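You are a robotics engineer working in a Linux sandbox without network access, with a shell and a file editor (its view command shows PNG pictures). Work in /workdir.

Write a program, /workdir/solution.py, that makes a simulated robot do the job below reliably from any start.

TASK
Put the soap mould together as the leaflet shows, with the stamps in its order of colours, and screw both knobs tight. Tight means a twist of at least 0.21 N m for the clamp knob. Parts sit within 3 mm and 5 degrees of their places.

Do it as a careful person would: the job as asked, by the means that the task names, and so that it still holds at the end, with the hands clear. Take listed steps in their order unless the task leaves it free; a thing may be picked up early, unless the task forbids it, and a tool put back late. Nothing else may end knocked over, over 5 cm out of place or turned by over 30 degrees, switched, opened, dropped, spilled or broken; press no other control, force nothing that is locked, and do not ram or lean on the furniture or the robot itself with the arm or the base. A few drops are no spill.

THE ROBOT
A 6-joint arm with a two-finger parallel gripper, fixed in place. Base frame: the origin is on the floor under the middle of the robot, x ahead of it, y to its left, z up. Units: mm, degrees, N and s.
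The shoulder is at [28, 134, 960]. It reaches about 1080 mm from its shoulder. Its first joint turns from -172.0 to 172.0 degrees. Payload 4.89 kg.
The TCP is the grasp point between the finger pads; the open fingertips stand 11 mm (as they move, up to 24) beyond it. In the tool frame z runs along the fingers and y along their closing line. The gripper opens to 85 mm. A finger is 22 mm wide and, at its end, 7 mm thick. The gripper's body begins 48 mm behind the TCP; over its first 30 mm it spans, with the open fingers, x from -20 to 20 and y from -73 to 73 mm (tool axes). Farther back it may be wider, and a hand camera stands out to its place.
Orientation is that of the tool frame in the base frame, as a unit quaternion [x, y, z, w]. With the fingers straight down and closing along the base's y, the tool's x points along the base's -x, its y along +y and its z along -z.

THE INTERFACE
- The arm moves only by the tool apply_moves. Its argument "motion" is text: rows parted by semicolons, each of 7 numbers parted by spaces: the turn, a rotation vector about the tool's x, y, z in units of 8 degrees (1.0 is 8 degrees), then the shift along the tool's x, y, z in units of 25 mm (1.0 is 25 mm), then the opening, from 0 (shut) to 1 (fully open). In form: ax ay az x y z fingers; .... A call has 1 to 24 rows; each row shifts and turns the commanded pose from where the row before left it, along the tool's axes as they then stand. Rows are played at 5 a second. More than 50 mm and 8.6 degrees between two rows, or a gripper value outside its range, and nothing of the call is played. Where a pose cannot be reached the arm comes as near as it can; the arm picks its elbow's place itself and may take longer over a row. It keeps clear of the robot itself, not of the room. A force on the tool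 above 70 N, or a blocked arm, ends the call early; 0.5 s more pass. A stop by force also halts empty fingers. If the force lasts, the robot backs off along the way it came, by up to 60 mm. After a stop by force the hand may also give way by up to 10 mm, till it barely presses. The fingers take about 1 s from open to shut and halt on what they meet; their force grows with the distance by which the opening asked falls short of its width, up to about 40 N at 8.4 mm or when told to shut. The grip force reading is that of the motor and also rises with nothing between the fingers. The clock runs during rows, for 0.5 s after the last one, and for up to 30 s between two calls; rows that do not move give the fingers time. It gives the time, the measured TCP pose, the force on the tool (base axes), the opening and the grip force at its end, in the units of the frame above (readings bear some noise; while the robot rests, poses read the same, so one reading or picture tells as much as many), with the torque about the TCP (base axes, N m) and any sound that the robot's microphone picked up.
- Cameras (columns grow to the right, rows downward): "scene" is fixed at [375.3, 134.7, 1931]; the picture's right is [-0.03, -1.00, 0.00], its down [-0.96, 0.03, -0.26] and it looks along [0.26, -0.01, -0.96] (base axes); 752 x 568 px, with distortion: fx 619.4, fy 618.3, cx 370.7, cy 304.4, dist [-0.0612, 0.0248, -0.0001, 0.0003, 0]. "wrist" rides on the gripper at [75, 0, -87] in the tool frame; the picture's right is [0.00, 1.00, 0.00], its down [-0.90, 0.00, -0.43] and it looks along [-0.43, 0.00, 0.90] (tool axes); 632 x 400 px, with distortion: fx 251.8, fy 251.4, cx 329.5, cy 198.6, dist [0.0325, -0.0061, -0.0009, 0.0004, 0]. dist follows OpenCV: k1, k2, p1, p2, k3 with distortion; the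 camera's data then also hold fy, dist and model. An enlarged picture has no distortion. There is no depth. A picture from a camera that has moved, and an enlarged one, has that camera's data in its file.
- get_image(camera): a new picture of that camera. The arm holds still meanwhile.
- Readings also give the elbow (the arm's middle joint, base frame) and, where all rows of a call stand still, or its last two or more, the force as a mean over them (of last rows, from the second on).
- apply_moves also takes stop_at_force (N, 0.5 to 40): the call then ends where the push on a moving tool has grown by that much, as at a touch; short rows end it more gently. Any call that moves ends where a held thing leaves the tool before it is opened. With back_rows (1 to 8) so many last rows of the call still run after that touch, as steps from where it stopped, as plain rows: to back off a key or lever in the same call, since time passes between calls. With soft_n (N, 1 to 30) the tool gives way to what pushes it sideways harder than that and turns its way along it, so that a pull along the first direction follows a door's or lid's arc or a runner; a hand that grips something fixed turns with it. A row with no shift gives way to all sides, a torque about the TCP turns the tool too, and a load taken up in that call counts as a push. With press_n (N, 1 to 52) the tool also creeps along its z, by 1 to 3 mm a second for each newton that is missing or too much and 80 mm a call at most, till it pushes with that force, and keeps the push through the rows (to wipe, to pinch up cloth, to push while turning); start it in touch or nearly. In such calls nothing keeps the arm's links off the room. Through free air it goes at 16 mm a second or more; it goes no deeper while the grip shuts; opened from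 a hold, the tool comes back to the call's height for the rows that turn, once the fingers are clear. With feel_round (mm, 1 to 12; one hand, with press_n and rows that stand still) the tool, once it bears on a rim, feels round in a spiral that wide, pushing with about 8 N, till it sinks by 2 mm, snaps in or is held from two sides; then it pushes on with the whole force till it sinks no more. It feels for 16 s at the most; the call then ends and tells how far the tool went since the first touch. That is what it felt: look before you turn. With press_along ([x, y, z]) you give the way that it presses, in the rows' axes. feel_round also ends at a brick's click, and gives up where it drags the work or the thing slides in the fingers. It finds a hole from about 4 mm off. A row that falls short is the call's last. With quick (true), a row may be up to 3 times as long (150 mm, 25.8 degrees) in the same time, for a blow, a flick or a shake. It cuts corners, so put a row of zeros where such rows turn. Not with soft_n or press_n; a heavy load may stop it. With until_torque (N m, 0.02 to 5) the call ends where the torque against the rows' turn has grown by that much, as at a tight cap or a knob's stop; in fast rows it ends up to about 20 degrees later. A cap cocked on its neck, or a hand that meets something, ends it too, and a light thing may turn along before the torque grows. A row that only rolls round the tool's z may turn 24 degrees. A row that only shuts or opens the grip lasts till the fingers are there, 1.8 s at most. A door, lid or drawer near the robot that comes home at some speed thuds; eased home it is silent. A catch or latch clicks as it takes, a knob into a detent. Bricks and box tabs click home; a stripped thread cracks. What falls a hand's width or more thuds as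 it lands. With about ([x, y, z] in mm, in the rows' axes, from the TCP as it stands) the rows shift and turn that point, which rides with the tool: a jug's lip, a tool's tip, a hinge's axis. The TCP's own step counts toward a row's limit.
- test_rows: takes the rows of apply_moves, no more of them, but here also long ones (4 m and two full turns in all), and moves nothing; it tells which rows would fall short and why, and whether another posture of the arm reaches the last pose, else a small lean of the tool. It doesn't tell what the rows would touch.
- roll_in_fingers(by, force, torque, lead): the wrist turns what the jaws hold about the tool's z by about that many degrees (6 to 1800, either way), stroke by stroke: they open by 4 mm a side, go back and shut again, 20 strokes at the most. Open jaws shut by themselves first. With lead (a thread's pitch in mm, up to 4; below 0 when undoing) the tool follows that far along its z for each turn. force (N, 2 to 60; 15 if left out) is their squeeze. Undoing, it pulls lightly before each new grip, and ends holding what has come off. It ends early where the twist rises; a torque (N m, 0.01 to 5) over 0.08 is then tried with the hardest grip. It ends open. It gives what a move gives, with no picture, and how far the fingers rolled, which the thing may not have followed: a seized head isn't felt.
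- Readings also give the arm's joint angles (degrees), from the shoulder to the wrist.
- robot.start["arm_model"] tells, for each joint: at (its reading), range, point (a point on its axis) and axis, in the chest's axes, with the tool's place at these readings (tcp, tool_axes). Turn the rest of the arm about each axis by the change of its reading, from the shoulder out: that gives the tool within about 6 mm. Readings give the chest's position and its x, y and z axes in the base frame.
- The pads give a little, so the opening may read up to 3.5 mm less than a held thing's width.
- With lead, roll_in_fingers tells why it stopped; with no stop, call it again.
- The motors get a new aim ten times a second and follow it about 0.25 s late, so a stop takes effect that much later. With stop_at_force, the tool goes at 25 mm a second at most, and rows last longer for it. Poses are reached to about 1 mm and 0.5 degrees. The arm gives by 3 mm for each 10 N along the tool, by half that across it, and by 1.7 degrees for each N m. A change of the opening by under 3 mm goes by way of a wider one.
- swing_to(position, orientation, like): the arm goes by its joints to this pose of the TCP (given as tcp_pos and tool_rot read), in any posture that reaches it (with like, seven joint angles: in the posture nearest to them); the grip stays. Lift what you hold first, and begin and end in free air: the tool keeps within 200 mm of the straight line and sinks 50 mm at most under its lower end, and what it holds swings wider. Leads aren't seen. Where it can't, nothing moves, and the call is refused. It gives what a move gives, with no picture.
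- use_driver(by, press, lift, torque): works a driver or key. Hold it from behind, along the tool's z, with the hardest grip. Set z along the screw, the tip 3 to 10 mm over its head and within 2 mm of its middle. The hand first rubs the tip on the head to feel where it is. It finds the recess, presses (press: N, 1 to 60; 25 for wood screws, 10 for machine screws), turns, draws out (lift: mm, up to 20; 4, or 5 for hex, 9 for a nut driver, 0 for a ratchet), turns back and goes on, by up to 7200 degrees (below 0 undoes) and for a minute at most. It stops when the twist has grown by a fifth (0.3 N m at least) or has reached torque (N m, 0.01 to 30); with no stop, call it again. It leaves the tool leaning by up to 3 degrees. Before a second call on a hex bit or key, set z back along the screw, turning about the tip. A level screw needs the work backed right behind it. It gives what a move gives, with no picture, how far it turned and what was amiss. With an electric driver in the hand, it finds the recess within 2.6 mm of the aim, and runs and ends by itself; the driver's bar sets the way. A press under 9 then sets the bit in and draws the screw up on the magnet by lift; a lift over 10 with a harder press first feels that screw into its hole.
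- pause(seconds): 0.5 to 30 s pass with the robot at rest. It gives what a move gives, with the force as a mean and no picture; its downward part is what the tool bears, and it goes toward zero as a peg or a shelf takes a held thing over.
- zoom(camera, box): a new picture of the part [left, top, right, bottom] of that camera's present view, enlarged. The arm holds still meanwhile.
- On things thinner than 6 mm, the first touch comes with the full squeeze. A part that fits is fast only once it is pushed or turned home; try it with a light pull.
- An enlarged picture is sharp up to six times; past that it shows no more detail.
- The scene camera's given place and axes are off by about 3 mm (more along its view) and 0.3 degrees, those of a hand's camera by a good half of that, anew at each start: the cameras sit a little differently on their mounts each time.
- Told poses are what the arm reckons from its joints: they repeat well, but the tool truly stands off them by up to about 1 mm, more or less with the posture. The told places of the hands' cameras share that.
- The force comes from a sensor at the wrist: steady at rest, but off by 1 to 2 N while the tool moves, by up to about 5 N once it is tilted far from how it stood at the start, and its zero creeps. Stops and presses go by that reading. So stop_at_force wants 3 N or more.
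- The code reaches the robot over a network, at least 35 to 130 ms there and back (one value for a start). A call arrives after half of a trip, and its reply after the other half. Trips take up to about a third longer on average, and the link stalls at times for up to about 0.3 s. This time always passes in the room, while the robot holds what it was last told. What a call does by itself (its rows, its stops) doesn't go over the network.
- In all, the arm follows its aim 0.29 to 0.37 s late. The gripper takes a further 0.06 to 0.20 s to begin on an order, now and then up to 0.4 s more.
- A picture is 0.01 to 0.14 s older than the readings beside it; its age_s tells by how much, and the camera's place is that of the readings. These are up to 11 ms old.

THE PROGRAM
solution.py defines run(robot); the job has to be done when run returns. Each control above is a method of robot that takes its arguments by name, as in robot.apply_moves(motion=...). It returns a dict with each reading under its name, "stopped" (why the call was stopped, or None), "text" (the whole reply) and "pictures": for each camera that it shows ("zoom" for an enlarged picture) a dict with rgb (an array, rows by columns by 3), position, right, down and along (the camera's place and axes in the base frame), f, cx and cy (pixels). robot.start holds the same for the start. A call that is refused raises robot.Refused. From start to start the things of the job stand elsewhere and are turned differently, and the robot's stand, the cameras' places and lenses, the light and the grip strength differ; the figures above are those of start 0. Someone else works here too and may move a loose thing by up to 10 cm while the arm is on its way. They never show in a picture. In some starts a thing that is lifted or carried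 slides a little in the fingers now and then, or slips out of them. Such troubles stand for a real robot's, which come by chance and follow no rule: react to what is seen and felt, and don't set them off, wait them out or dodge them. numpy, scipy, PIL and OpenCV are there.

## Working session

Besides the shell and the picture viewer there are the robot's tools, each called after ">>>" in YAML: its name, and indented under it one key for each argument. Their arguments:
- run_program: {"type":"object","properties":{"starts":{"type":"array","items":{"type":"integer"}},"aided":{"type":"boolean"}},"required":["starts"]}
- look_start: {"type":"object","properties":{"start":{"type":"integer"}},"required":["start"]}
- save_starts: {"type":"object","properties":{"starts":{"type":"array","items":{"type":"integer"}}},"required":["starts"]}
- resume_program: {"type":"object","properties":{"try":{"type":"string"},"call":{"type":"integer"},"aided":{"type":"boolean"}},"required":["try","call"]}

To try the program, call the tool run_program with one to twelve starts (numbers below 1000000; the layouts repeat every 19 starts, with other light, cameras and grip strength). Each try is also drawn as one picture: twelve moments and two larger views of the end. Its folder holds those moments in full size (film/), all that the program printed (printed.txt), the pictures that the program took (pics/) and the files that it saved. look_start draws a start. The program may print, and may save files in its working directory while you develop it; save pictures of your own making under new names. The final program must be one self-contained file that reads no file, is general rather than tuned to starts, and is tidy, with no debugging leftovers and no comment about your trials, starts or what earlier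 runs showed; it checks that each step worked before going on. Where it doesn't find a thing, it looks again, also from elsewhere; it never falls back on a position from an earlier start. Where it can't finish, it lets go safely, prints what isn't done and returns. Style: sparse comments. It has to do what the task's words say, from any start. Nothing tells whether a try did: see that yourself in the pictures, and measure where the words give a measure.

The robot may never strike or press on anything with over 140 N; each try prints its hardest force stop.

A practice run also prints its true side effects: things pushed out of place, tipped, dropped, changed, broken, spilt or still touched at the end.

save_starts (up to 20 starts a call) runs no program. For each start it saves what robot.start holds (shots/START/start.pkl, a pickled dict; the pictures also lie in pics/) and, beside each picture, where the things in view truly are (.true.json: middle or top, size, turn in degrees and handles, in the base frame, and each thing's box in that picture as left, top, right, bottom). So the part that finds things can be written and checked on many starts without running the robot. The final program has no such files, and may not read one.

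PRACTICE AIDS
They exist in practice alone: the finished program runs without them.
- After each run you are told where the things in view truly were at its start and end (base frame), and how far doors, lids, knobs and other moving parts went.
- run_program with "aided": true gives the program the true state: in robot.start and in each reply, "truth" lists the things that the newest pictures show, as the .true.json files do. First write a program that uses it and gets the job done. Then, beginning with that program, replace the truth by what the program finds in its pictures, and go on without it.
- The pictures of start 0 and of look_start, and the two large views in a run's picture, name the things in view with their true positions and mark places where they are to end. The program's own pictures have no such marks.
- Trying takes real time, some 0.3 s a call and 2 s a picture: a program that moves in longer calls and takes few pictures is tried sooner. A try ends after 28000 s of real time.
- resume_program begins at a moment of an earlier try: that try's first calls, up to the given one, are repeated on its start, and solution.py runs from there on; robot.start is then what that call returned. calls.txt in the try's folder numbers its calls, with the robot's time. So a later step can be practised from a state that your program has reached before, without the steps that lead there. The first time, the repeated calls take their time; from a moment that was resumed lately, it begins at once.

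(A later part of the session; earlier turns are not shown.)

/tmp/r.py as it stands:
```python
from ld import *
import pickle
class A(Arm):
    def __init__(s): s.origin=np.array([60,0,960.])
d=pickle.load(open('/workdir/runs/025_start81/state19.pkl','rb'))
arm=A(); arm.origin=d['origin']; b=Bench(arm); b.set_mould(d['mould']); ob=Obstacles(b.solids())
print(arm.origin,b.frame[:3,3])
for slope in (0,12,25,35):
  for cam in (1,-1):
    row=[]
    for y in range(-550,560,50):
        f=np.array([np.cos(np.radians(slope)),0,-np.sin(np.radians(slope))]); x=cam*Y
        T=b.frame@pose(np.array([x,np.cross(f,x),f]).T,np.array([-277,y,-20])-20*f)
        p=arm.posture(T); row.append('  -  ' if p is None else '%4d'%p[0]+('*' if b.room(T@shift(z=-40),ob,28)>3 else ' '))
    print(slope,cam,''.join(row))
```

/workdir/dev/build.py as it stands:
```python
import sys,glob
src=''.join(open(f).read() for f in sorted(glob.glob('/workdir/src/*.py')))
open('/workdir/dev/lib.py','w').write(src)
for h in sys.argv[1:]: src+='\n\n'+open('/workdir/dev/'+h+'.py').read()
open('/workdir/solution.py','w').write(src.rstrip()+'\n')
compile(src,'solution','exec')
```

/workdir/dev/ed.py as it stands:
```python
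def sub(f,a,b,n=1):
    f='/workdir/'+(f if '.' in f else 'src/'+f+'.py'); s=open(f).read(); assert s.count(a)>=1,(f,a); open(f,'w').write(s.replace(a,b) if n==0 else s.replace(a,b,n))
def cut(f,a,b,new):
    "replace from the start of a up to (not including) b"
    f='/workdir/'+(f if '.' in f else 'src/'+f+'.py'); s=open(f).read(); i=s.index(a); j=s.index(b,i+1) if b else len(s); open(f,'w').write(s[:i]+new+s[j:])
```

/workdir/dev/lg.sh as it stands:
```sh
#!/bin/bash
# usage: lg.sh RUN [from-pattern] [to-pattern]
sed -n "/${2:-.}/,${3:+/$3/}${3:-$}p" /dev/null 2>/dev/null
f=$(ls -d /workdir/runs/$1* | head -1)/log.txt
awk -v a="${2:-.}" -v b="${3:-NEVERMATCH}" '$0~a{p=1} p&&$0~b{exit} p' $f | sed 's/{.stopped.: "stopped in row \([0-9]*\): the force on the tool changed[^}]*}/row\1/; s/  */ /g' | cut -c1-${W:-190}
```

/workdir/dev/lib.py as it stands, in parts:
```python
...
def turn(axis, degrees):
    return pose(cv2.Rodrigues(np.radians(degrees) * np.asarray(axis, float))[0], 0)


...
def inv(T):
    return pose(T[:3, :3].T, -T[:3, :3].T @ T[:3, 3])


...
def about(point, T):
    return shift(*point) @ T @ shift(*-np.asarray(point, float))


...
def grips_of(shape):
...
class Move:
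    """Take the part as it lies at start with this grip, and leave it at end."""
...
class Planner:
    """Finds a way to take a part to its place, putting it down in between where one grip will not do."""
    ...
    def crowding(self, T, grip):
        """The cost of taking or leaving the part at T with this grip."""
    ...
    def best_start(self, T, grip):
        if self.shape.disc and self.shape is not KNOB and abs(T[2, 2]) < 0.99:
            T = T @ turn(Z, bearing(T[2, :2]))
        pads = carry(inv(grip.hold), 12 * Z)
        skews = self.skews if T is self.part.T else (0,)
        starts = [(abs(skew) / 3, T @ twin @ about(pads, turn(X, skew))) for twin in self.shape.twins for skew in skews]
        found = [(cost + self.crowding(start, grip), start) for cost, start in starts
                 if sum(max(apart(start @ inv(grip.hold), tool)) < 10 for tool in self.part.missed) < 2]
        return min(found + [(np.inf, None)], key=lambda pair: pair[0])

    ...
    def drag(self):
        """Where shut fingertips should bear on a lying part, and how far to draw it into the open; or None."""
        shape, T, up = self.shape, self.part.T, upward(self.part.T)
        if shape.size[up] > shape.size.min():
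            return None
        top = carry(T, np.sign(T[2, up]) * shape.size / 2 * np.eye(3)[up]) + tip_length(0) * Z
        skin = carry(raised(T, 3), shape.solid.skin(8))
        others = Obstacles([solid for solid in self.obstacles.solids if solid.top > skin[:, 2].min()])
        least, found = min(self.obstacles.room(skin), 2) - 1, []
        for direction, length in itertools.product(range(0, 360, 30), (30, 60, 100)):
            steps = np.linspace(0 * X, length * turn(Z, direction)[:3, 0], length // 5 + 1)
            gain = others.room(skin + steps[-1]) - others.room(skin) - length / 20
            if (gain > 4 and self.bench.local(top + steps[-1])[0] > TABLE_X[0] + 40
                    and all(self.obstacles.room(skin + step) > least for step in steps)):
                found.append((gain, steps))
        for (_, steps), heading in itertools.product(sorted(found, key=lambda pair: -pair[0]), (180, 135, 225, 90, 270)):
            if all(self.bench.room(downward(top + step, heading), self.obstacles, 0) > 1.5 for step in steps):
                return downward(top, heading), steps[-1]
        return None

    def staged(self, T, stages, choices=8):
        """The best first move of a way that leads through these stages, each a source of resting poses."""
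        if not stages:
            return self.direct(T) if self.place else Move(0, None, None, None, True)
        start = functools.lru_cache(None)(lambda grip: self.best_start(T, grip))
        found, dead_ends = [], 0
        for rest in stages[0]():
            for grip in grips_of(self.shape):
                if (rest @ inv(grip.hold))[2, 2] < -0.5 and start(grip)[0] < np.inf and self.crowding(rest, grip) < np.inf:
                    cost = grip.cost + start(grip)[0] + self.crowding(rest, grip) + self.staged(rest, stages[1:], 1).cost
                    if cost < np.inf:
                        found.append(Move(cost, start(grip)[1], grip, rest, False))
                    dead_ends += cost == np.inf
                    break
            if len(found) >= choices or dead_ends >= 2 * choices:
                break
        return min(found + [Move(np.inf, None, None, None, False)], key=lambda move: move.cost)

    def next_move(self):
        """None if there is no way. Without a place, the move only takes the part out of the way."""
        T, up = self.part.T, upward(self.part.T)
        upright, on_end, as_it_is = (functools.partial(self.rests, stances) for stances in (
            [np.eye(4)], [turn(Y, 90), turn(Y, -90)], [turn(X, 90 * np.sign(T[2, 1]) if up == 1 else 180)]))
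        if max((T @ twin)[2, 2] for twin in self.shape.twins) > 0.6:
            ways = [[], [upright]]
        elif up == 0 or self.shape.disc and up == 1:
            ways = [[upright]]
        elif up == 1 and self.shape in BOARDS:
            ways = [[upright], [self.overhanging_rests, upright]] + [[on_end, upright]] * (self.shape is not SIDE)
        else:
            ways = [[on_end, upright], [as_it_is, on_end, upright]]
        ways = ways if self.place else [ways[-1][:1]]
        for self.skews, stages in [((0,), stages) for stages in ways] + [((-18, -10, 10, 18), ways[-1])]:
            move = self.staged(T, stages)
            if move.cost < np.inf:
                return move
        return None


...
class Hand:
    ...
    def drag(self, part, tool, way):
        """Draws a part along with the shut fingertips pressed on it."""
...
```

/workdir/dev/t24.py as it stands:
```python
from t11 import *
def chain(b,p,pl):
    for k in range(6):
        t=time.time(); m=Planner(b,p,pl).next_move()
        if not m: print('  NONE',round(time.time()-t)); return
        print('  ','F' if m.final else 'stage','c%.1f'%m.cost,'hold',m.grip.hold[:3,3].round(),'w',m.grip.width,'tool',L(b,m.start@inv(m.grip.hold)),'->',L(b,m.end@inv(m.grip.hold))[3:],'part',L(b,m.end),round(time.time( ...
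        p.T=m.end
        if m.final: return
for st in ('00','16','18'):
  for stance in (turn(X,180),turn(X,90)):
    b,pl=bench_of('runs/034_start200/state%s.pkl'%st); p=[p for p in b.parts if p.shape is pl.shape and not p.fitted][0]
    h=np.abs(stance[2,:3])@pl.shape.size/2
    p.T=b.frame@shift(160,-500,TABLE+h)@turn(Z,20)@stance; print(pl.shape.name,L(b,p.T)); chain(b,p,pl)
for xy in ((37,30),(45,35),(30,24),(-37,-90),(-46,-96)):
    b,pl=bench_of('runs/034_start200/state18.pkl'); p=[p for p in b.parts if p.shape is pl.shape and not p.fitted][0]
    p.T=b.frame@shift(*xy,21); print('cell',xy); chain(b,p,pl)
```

```bash
cd /workdir && cat > /tmp/e6.py <<'E'
from ed import *
cut('g_plan','        found, dead_ends = [], 0','        return min(found + [Move(np.inf, None, None, None, False)]','''        found, dead_ends = [], 0
        for rest in itertools.islice(stages[0](), 96):
            for grip in grips_of(self.shape):
                if (rest @ inv(grip.hold))[2, 2] < -0.5 and start(grip)[0] < np.inf and self.crowding(rest, grip) < np.inf:
                    cost = grip.cost + start(grip)[0] + self.crowding(rest, grip) + self.staged(rest, stages[1:], 1).cost
                    if cost < np.inf:
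                        found.append(Move(cost, start(grip)[1], grip, rest, False))
                    dead_ends += cost == np.inf
                    break
            if len(found) >= choices or dead_ends >= 5 * choices:
                break
''')
sub('g_plan','''            ways = [[upright]]
''','''            ways = [[upright], [on_end, upright]]
''')
sub('g_plan','(30, 60, 100)):','(10, 30, 60, 100)):')
sub('g_plan','''        starts = [(abs(skew) / 3, T @ twin @ about(pads, turn(X, skew))) for twin in self.shape.twins for skew in skews]
''','''        twins = [twin for twin in self.shape.twins if abs((T @ twin @ inv(grip.hold))[2, 1]) < 0.6 or grip.scoop]
        starts = [(abs(skew) / 3, T @ twin @ about(pads, turn(X, skew))) for twin in twins for skew in skews]
''')
E
./py /tmp/e6.py && python dev/build.py log flip r && sed -i '1a import warnings; warnings.simplefilter("ignore")' dev/t24.py && cat >> dev/t24.py <<'E'
    d=Planner(b,p,pl).drag(); print('   drag',d and d[1].round())
E
./py dev/t24.py | cut -c1-200
```

```text
pink stamp [ 160. -500.  -21.  180.    0.   20.]
   stage c16.2 hold [-9.  0. 21.] w 34.0 tool [ 166. -493.   -0. -180.  -45. -130.] -> [180.  45. 180.] part [-200.  530.  -10.    0.   90.    0.] 12 s
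   stage c6.8 hold [ 9.  0. 21.] w 34.0 tool [-179.  530.   -1. -180.  -45.  180.] -> [ 180.   45. -135.] part [-110.  560.  -21.    0.    0.   45.] 2 s
   F c0.0 hold [ 0.  0. 20.] w 34.0 tool [-110.  560.   -1. -180.    0. -135.] -> [ 180.   -0. -180.] part [37. 90.  6.  0.  0.  0.] 0 s
pink stamp [ 160. -500.  -10.   90.    0.   20.]
   stage c16.4 hold [-8.  0. 21.] w 34.0 tool [ 153. -482.    2. -180.   37.  110.] -> [180.  37. 180.] part [-200.  530.  -10.    0.   90.    0.] 10 s
   stage c6.8 hold [ 9.  0. 21.] w 34.0 tool [-179.  530.   -1. -180.  -45.  180.] -> [ 180.   45. -135.] part [-110.  560.  -21.    0.    0.   45.] 2 s
   F c0.0 hold [ 0.  0. 20.] w 34.0 tool [-110.  560.   -1. -180.    0. -135.] -> [ 180.   -0. -180.] part [37. 90.  6.  0.  0.  0.] 0 s
clamp bar [ 160. -500.  -17.  180.    0.   20.]
   stage c12.8 hold [10.  0. 24.] w 36.0 tool [ 154. -502.    8. -180.   37. -160.] -> [ 180.  -53. -135.] part [  70. -280.   75.   45.  -90.    0.] 1 s
   stage c6.5 hold [-10.   0.  24.] w 36.0 tool [  52. -298.   81. -180.   53. -135.] -> [-180.  -37.  135.] part [  10. -280.   -8.    0.    0.  -45.] 0 s
   F c0.0 hold [ 0.  0. 23.] w 36.0 tool [  10. -280.   15. -180.    0.  135.] -> [ 180.   -0. -180.] part [  0. 139.  42.   0.   0.   0.] 0 s
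clamp bar [ 160. -500.   -9.   90.    0.   20.]
   stage c13.2 hold [-7.  0. 21.] w 19.5 tool [ 153. -503.   12.  180.  -37.   20.] -> [180.  53. 180.] part [  70. -280.   75.  -90.   90.    0.] 1 s
   stage c6.4 hold [-10.   0.  24.] w 36.0 tool [  70. -255.   81.  180.   53.   90.] -> [-180.  -37.  135.] part [  10. -280.   -8.    0.    0.  -45.] 0 s
   F c0.0 hold [ 0.  0. 23.] w 36.0 tool [  10. -280.   15. -180.    0.  135.] -> [ 180.   -0. -180.] part [  0. 139.  42.   0.   0.   0.] 0 s
knob [ 160. -500.  -18.  180.    0.   20.]
   stage c19.8 hold [-6.  0. 20.] w 32.0 tool [ 149. -504.   -1.  180.  -53.   20.] -> [180.  37. 180.] part [  70. -340.   -2.    0.   90.    0.] 3 s
   stage c9.1 hold [-6.  0. 20.] w 32.0 tool [  87. -340.   10.  180.   37.   -0.] -> [180. -53. 180.] part [ -20. -340.   -9.    0.    0.   -0.] 1 s
   F c0.0 hold [ 0.  0. 18.] w 32.0 tool [ -20. -340.    9. -180.    0.  135.] -> [ 180.   -0. -180.] part [  0. 139.  61.   0.   0.   0.] 0 s
knob [ 160. -500.  -11.   90.    0.   20.]
   stage c18.6 hold [-6.  0. 20.] w 32.0 tool [ 154. -484.    1. -180.   37.  110.] -> [180.  37. 180.] part [  70. -340.   -2.    0.   90.    0.] 2 s
   stage c9.1 hold [-6.  0. 20.] w 32.0 tool [  87. -340.   10.  180.   37.   -0.] -> [180. -53. 180.] part [ -20. -340.   -9.    0.    0.   -0.] 1 s
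   F c0.0 hold [ 0.  0. 18.] w 32.0 tool [ -20. -340.    9. -180.    0.  135.] -> [ 180.   -0. -180.] part [  0. 139.  61.   0.   0.   0.] 0 s
cell (37, 30)
   F c6.0 hold [ 0.  0. 21.] w 32.0 tool [  37.   30.   42. -180.    0.  -90.] -> [ 180.   -0. -180.] part [  0. 139.  61.   0.   0.   0.] 0 s
   drag [60.  0.  0.]
cell (45, 35)
  NONE 5
   drag [-9. -5.  0.]
cell (30, 24)
  NONE 6
   drag [9. 5. 0.]
cell (-37, -90)
   F c6.0 hold [ 0.  0. 21.] w 32.0 tool [-37. -90.  42. 180.   0.  90.] -> [ 180.   -0. -180.] part [  0. 139.  61.   0.   0.   0.] 0 s
   drag [60.  0.  0.]
cell (-46, -96)
  NONE 4
   drag [9. 5. 0.]
```

>>> run_program:
  starts: [221,222,223,225]

```text
start 221: the program ran to its end; ended at 531 s after 351 calls; force stops 0; side effects: none; picture: runs/035_start221/film.png
truly, at the start (base frame, mm): mould side middle [517.0, 175.0, 771.0], turned -90.0 degrees; mould end middle [605.0, 390.0, 769.0], turned 0.0 degrees; clamp bar middle [665.0, -175.0, 759.0], turned -90.0 degrees; mould side middle [465.0, 175.0, 771.0], turned -90.0 degrees; mould end middle [605.0, 434.0, 769.0], turned 0.0 degrees; clamp bar middle [669.0, -253.0, 759.0], turned -94.0 degrees; long divider middle [605.0, 477.0, 769.0], turned 0.0 degrees; short divider middle [605.0, 516.0, 769.0], turned 0.0 degrees; short divider middle [605.0, 555.0, 769.0], turned 0.0 degrees; short divider middle [605.0, 594.0, 769.0], turned 0.0 degrees; flower stamp middle [665.0, -113.0, 755.0], turned 77.0 degrees; star stamp middle [439.0, -329.0, 746.0], turned -148.0 degrees; ring stamp middle [584.0, -328.0, 746.0], turned -40.0 degrees; pearl stamp middle [790.0, -77.0, 753.0], turned -119.0 degrees; ring stamp middle [422.0, 162.0, 754.0], turned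 -169.0 degrees; pearl stamp middle [653.0, -36.0, 755.0], turned 167.0 degrees
truly, at the end (base frame, mm): mould side middle [517.0, 175.0, 771.0], turned -90.0 degrees; mould end middle [605.0, 390.0, 769.0], turned 0.0 degrees; clamp bar middle [526.0, -135.0, 759.0], turned -45.0 degrees; mould side middle [465.0, 175.0, 771.0], turned -90.0 degrees; mould end middle [605.0, 434.0, 769.0], turned 0.0 degrees; clamp bar middle [669.0, -253.0, 759.0], turned -94.0 degrees; long divider middle [605.0, 477.0, 769.0], turned 0.0 degrees; short divider middle [605.0, 516.0, 769.0], turned 0.0 degrees; short divider middle [605.0, 555.0, 769.0], turned 0.0 degrees; short divider middle [605.0, 594.0, 769.0], turned 0.0 degrees; flower stamp middle [665.0, -113.0, 755.0], turned 77.0 degrees; star stamp middle [439.0, -329.0, 746.0], turned -148.0 degrees; ring stamp middle [584.0, -328.0, 746.0], turned -40.0 degrees; ring stamp middle [422.0, 162.0, 754.0], turned -169.0 degrees; pearl stamp middle [653.0, -36.0, 755.0], turned 167.0 degrees; flower stamp middle [466.0, 555.0, 755.0], turned 111.0 degrees
a pink stamp is not where it was; trying again
a pink stamp is not where it was; trying again
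there is no room to grip a pink stamp; trying again
a pink stamp is not where it was; trying again
a pink stamp is not where it was; trying again
there is no room to grip a pink stamp; trying again
The mould is together and both knobs are tight.

start 222: the program ran to its end; ended at 580 s after 488 calls; force stops 2, the hardest at 76 N; side effects: none; picture: runs/035_start222/film.png
truly, at the start (base frame, mm): mould side middle [517.0, 175.0, 771.0], turned -90.0 degrees; mould end middle [497.0, 567.0, 769.0], turned -97.0 degrees; clamp bar middle [665.0, -175.0, 759.0], turned -90.0 degrees; mould side middle [465.0, 175.0, 771.0], turned -90.0 degrees; mould end middle [605.0, 434.0, 769.0], turned 0.0 degrees; clamp bar middle [666.0, -319.0, 755.0], turned -129.0 degrees; long divider middle [605.0, 477.0, 769.0], turned 0.0 degrees; short divider middle [605.0, 516.0, 769.0], turned 0.0 degrees; short divider middle [605.0, 555.0, 769.0], turned 0.0 degrees; short divider middle [605.0, 594.0, 769.0], turned 0.0 degrees; flower stamp middle [446.0, -256.0, 755.0], turned 50.0 degrees; star stamp middle [474.0, -78.0, 755.0], turned 141.0 degrees; ring stamp middle [617.0, -118.0, 755.0], turned -15.0 degrees; pearl stamp middle [568.0, -25.0, 755.0], turned 83.0 degrees; ring stamp middle [720.0, -122.0, 755.0], turned -24.0 degrees; pearl stamp middle [418.0, -47.0, 753.0], turned 179.0 degrees
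truly, at the end (base frame, mm): mould side middle [517.0, 175.0, 771.0], turned -90.0 degrees; mould end middle [497.0, 567.0, 769.0], turned -97.0 degrees; clamp bar middle [646.0, -195.0, 759.0], turned -90.0 degrees; mould side middle [465.0, 175.0, 771.0], turned -90.0 degrees; mould end middle [605.0, 434.0, 769.0], turned 0.0 degrees; clamp bar middle [666.0, -319.0, 755.0], turned -129.0 degrees; long divider middle [605.0, 477.0, 769.0], turned 0.0 degrees; short divider middle [605.0, 516.0, 769.0], turned 0.0 degrees; short divider middle [605.0, 555.0, 769.0], turned 0.0 degrees; short divider middle [605.0, 594.0, 769.0], turned 0.0 degrees; flower stamp middle [439.0, -282.0, 753.0], turned 45.0 degrees; star stamp middle [855.0, -285.0, 746.0], turned 133.0 degrees; ring stamp middle [617.0, -118.0, 755.0], turned -15.0 degrees; pearl stamp middle [568.0, -25.0, 755.0], turned 83.0 degrees; ring stamp middle [720.0, -122.0, 755.0], turned -24.0 degrees; pearl stamp middle [418.0, -47.0, 753.0], turned 179.0 degrees
a pink stamp is not where it was; trying again
the fingers did not close on the pink stamp; trying again
the fingers did not close on the pink stamp; trying again
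the fingers did not close on the pink stamp; trying again
the fingers did not close on the pink stamp; trying again
a pink stamp is not where it was; trying again
a yellow stamp is not where it was; trying again
The mould is together and both knobs are tight.

start 223: the program ran to its end; ended at 565 s after 505 calls; force stops 0; side effects: none; picture: runs/035_start223/film.png
truly, at the start (base frame, mm): mould side middle [559.0, 85.0, 762.0], turned -88.0 degrees; mould end middle [664.0, 290.0, 769.0], turned 95.0 degrees; clamp bar middle [940.0, -86.0, 755.0], turned -93.0 degrees; mould side middle [615.0, 225.0, 771.0], turned -90.0 degrees; mould end middle [714.0, 772.0, 760.0], turned -87.0 degrees; clamp bar middle [815.0, -191.0, 759.0], turned -90.0 degrees; long divider middle [755.0, 527.0, 769.0], turned 0.0 degrees; short divider middle [755.0, 566.0, 769.0], turned 0.0 degrees; short divider middle [755.0, 605.0, 769.0], turned 0.0 degrees; short divider middle [755.0, 644.0, 769.0], turned 0.0 degrees; flower stamp middle [925.0, 22.0, 755.0], turned -4.0 degrees; star stamp middle [761.0, -325.0, 746.0], turned 12.0 degrees; ring stamp middle [659.0, -276.0, 746.0], turned 147.0 degrees; pearl stamp middle [828.0, 5.0, 755.0], turned 82.0 degrees; ring stamp middle [665.0, 154.0, 755.0], turned 168.0 degrees; pearl stamp middle [629.0, 28.0, 755.0], turned 41.0 degrees
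truly, at the end (base frame, mm): mould side middle [559.0, 85.0, 762.0], turned -88.0 degrees; mould end middle [664.0, 290.0, 769.0], turned 95.0 degrees; clamp bar middle [825.0, -265.0, 750.0], turned -90.0 degrees; mould side middle [615.0, 225.0, 771.0], turned -90.0 degrees; mould end middle [714.0, 772.0, 760.0], turned -87.0 degrees; clamp bar middle [815.0, -191.0, 759.0], turned -90.0 degrees; long divider middle [755.0, 527.0, 769.0], turned 0.0 degrees; short divider middle [755.0, 566.0, 769.0], turned 0.0 degrees; short divider middle [755.0, 605.0, 769.0], turned 0.0 degrees; short divider middle [755.0, 644.0, 769.0], turned 0.0 degrees; flower stamp middle [614.0, -354.0, 757.0], turned 45.0 degrees; star stamp middle [761.0, -325.0, 746.0], turned 12.0 degrees; ring stamp middle [659.0, -276.0, 746.0], turned 147.0 degrees; pearl stamp middle [828.0, 5.0, 755.0], turned 82.0 degrees; ring stamp middle [665.0, 154.0, 755.0], turned 168.0 degrees; pearl stamp middle [629.0, 28.0, 755.0], turned 41.0 degrees
a pink stamp is not where it was; trying again
no pink stamp is to be seen; trying again
a pink stamp is not where it was; trying again
a pink stamp is not where it was; trying again
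no pink stamp is to be seen; trying again
no pink stamp is to be seen; trying again
a pink stamp is not where it was; trying again
The mould is together and both knobs are tight.

start 225: the program ran to its end; ended at 575 s after 562 calls; force stops 0; side effects: none; picture: runs/035_start225/film.png
truly, at the start (base frame, mm): mould side middle [517.0, 275.0, 771.0], turned -90.0 degrees; mould end middle [733.0, 803.0, 760.0], turned -1.0 degrees; clamp bar middle [665.0, -75.0, 759.0], turned -90.0 degrees; mould side middle [452.0, 79.0, 771.0], turned -90.0 degrees; mould end middle [605.0, 534.0, 769.0], turned 0.0 degrees; clamp bar middle [636.0, -168.0, 755.0], turned -71.0 degrees; long divider middle [605.0, 577.0, 769.0], turned 0.0 degrees; short divider middle [605.0, 616.0, 769.0], turned 0.0 degrees; short divider middle [605.0, 655.0, 769.0], turned 0.0 degrees; short divider middle [605.0, 694.0, 769.0], turned 0.0 degrees; flower stamp middle [640.0, -9.0, 755.0], turned -90.0 degrees; star stamp middle [408.0, 23.0, 746.0], turned 80.0 degrees; ring stamp middle [565.0, -9.0, 755.0], turned -90.0 degrees; pearl stamp middle [495.0, -5.0, 755.0], turned -7.0 degrees; ring stamp middle [640.0, 57.0, 755.0], turned -90.0 degrees; pearl stamp middle [468.0, 281.0, 755.0], turned -85.0 degrees
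truly, at the end (base frame, mm): mould side middle [517.0, 275.0, 771.0], turned -90.0 degrees; mould end middle [733.0, 803.0, 760.0], turned -1.0 degrees; clamp bar middle [854.0, -184.0, 750.0], turned -45.0 degrees; mould side middle [452.0, 79.0, 771.0], turned -90.0 degrees; mould end middle [605.0, 534.0, 769.0], turned 0.0 degrees; clamp bar middle [636.0, -168.0, 755.0], turned -71.0 degrees; long divider middle [605.0, 577.0, 769.0], turned 0.0 degrees; short divider middle [605.0, 616.0, 769.0], turned 0.0 degrees; short divider middle [605.0, 655.0, 769.0], turned 0.0 degrees; short divider middle [605.0, 694.0, 769.0], turned 0.0 degrees; flower stamp middle [735.0, -275.0, 746.0], turned 157.0 degrees; star stamp middle [408.0, 23.0, 746.0], turned 80.0 degrees; ring stamp middle [565.0, -9.0, 755.0], turned -90.0 degrees; pearl stamp middle [495.0, -5.0, 755.0], turned -7.0 degrees; ring stamp middle [640.0, 57.0, 755.0], turned -90.0 degrees; pearl stamp middle [468.0, 281.0, 755.0], turned -85.0 degrees
a yellow stamp is not where it was; trying again
no yellow stamp is to be seen; trying again
a yellow stamp is not where it was; trying again
a yellow stamp is not where it was; trying again
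no yellow stamp is to be seen; trying again
a yellow stamp is not where it was; trying again
a yellow stamp is not where it was; trying again
The mould is together and both knobs are tight.
```

```bash
cd /workdir; for s in 221 222 223 225; do echo == $s; grep -E "FLIP|RECOV|FAILED|PLACE" runs/035_start$s/log.txt | sed 's/  */ /g' | cut -c1-100 | tr '\n' ';'; echo; done; W=150 dev/lg.sh 035_start221 "PLACE" "FAILED|RECOV" | grep -v "stock.* 0\.[0-4].$" | head -50;  W=150 dev/lg.sh 035_start222 "PLACE" "FAILED|RECOV" | grep -v "stock.* 0\.[0-4].$" | head -60
```

```text
== 221
 61 73.2 FLIP pink stamp 6.748732305572779; 84 114.6 FLIP pink stamp 7.1267350213880984; 86 117.7 FLIPFAIL a pink stamp is not where it was; 88 121.0 PLACE 16 pink stamp; 169 263.6 FAILED pink stamp the pink stamp could not be fitted; 175 274.5 FLIP yellow stamp 7.08082079543415; 200 320.3 FLIP yellow stamp 6.478122038012674; 222 359.8 PLACE 17 yellow stamp; 253 390.9 RECOVERED yellow stamp up 1.0; 269 411.1 FLIP clamp bar inf; 269 411.1 PLACE 18 clamp bar; 301 442.3 RECOVERED clamp bar up 1.0; 319 468.3 FLIP knob 7.624583610050516; 322 477.3 FLIPFAIL a knob is not where it was; 324 480.6 PLACE 19 knob; 340 505.3 RECOVERED knob up 1.0;
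== 222
 61 71.0 FLIP pink stamp 7.62013687296961; 87 115.8 FLIP pink stamp inf; 87 115.8 PLACE 16 pink stamp; 116 143.2 RECOVERED pink stamp up 0.99; 256 302.2 FAILED pink stamp the pink stamp could not be fitted; 261 308.3 FLIP yellow stamp 6.796012630930628; 278 339.8 FLIPFAIL the yellow stamp has left the fingers; 281 344.3 PLACE 17 yellow stamp; 340 395.1 RECOVERED yellow stamp up 1.0; 385 442.7 RECOVERED yellow stamp up 1.0; 404 467.9 FLIP clamp bar inf; 404 467.9 PLACE 18 clamp bar; 439 503.2 RECOVERED clamp bar up 1.0; 459 527.8 FLIP knob 7.585858542003759; 461 535.1 FLIPFAIL a knob is not where it was; 463 538.4 PLACE 19 knob; 476 555.7 RECOVERED knob up 1.0;
== 223
 61 74.4 FLIP pink stamp 6.9906384572324605; 83 116.7 FLIP pink stamp inf; 83 116.7 PLACE 16 pink stamp; 332 310.9 FAILED pink stamp the pink stamp could not be fitted; 338 319.1 FLIP yellow stamp 6.287139506217912; 363 359.0 FLIP yellow stamp 6.809975022788896; 365 363.1 FLIPFAIL a yellow stamp is not where it was; 367 366.5 PLACE 17 yellow stamp; 408 431.2 RECOVERED yellow stamp up 1.0; 427 455.0 FLIP clamp bar inf; 427 455.0 PLACE 18 clamp bar; 459 489.5 RECOVERED clamp bar up 1.0; 476 511.5 FLIP knob 11.147993221566113; 479 521.5 FLIPFAIL a knob is not where it was; 481 524.9 PLACE 19 knob; 494 545.4 RECOVERED knob up 1.0;
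== 225
 91 91.1 FLIP pink stamp 6.948652688752202; 116 139.6 FLIP pink stamp 6.509437453677899; 138 177.1 PLACE 16 pink stamp; 169 207.6 RECOVERED pink stamp up 1.0; 184 233.6 FLIP yellow stamp 6.879184742643539; 206 272.1 FLIP yellow stamp inf; 206 272.1 PLACE 17 yellow stamp; 475 462.6 FAILED yellow stamp the yellow stamp could not be fitted; 482 468.0 FLIP clamp bar inf; 482 468.0 PLACE 18 clamp bar; 517 502.9 RECOVERED clamp bar up 1.0; 533 524.6 FLIP knob 10.657595165516991; 536 533.5 FLIPFAIL a knob is not where it was; 538 536.6 PLACE 19 knob; 551 555.9 RECOVERED knob up 1.0;
 88 121.0 PLACE 16 pink stamp
 92 126.7 inspect#6 pink stamp [-199.8 530.8 -9.9 -0.1 -89.8 -134.7] [ 0. -0.2 0. ] 0.92
 92 126.7 plan stage c14.6 play 14 tool [-214.5 516. -1.2 -180. 45.2 -134.8] -> [-220.8 380. 7.8 180. 45. -180. ]
 94 133.4 pick#7 [ 0.2 0.1 0.5 -0. -0. 0. ] 0.48
 94 133.4 TROUBLE a pink stamp is not where it was
 100 142.3 inspect#8 pink stamp [-199.7 530.8 -9.9 -0.3 -88.9 -134.9] [-0. 0. 0.1] 0.91
 100 142.3 plan stage c14.7 play 14 tool [-214.6 516. -1.6 -180. 46.1 -135.2] -> [-220.8 380. 7.8 180. 45. -180. ]
 102 150.3 pick#9 [ 0.1 0.1 0.3 0. -0. -0. ] 0.54
 102 150.3 TROUBLE a pink stamp is not where it was
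 108 159.3 inspect#10 pink stamp [-199.6 530.7 -10.5 -0. -89.8 -135.3] [-0.6 0.2 0. ] 0.93
 108 159.3 plan none
 108 159.3 TROUBLE there is no room to grip a pink stamp
 117 168.5 mould [664.9 175.1 766.1] -0.01
 121 178.5 inspect#11 pink stamp [-199.6 530.7 -9.8 -0.1 -89.8 -135.1] [ 0.7 0. -0.1] 0.90
 121 178.5 plan stage c14.6 play 14 tool [-214.4 516. -1.1 -180. 45.2 -135.2] -> [-220.8 380. 7.8 180. 45. -180. ]
 123 185.6 pick#12 [ 0.2 -0.1 0.3 0. -0. -0. ] 0.46
 123 185.6 TROUBLE a pink stamp is not where it was
 129 194.5 inspect#13 pink stamp [-199.9 530.5 -9.6 0. -88.8 -135.2] [ 0.2 -0.1 -0.4] 0.89
 129 194.5 plan stage c14.7 play 14 tool [-214.8 515.7 -1.3 -180. 46.2 -135.1] -> [-220.8 380. 7.8 180. 45. -180. ]
 131 202.6 pick#14 [-0.2 0.2 0.5 0. -0. 0. ] 0.54
 131 202.6 TROUBLE a pink stamp is not where it was
 137 211.5 inspect#15 pink stamp [-199.7 530.6 -9.6 -0. -89.8 -135.2] [-0.1 0.1 0.2] 0.90
 137 211.5 plan none
 137 211.5 TROUBLE there is no room to grip a pink stamp
 146 220.8 mould [664.9 175.1 766.1] -0.01
 150 230.7 inspect#16 pink stamp [-200.7 529.4 -9.7 -179.8 -89. -135.2] [-0.1 0.1 -1.5] 0.90
 150 230.7 plan stage c7.1 play 14 tool [-215.5 514.6 -1.3 -180. 46. -135. ] -> [-206.2 386.2 8.8 180. -45. -45. ]
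 152 235.5 pick#17 [ 0.1 0.2 -0.4 0. 0. 0. ] 0.75
 160 247.5 shut pink stamp [ 0.2 0.8 -0. -0. 0.1 -0.3] F [ 1.4 -0.8 -1.1] M [0.13, 0.1, 0.19]
 162 249.3 hold#18 [-0.1 0.3 0.1 0. -0.5 0. ] 0.84 w 33.7 
 165 256.6 hold#19 [-0.2 -0.3 -0.4 -0. 0.8 -0. ] 0.84 w 33.7 
 167 258.6 apply_moves row8 F [0.3, 1.2, 0.2] w 33.7 27.3 z 775.9
 169 263.6 TROUBLE the pink stamp could not be fitted
 87 115.8 PLACE 16 pink stamp
 102 122.1 stock#5 pink stamp [ 197.7 -462.4 -21. -0. 0. -0. ] 0.70
 106 130.0 inspect#9 pink stamp [ 197.4 -462.6 -19.9 -0.8 -6.4 -0. ] [-0.3 -0.2 1. ] 0.68
 106 130.0 plan final c0.2 play 14 tool [ 195.2 -462.3 -0.2 177.4 6. 149.8] -> [ 37. 90. 25.8 -180. -0. 180. ]
 108 132.5 pick#10 [ 0. -0.3 -0. -0. 0. 0. ] 0.73
 116 143.2 hold#11 [-0. 0.8 -0.1 0. -0.2 -0. ] 0.78 w 35.2 
```

```bash
cd /workdir; ls; wc -l src/*; cat dev/flip.py; cat dev/r.py
```

```text
dev
pics
py
runs
shots
solution.py
src
start0
v
  164 src/a_geometry.py
  181 src/b_kit.py
  149 src/c_arm.py
  249 src/d_vision.py
  134 src/e_bench.py
  325 src/f_find.py
  278 src/g_plan.py
  528 src/h_job.py
 2008 total
class _Done(Exception): pass
def _park_insert(hand, place, seat):
    part = hand.bench.held
    _log('RECOVERED', place.shape.name, 'up', (hand.arm.T @ hand.bench.hold)[2, 2].round(2))
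    hand.set_down(Planner(hand.bench, part, None).parking(hand.grip)); part.used = True
    _S['job'].scout.inspect(part)
    raise _Done()
Hand.insert = _park_insert
_choose = Job.choose
def _choose2(job, place):
    hide = [p for p in job.bench.parts if p in _S['spare']]
    for p in hide: p.fitted = True
    try: return _choose(job, place)
    finally:
        for p in hide: p.fitted = False
Job.choose = _choose2
_fill3 = Job.fill
def _fill4(job, place):
    bench = job.bench; _S['spare'] = []
    part = _choose(job, place); _S['spare'] = [p for p in bench.parts if p.shape is place.shape and p is not part]
    try:
        for stances in ([turn(Y, 90), turn(Y, -90)] if part.shape.disc else [turn(X, 90), turn(X, -90)], [turn(X, 180)]):
            job.arm.opening = place.shape.size[1] + 14
            job.scout.inspect(part)
            P = Planner(bench, part, None); m = P.staged(part.T, [functools.partial(P.rests, stances)])
            _log('FLIP', part.shape.name, m.cost)
            if m.cost == np.inf: break
            job.hand.pick(part, m); job.hand.set_down(m.end)
        bench.forget(part)
    except Trouble as t:
        _log('FLIPFAIL', t); job.hand.recover()
    try: _fill3(job, place)
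    except _Done: pass
    except Trouble as t:
        _log('FAILED', place.shape.name, t)
        try: job.hand.recover()
        except Trouble: pass
Job.fill = _fill4
ONLY=[0,1,16,18]
ROUNDS=7
```

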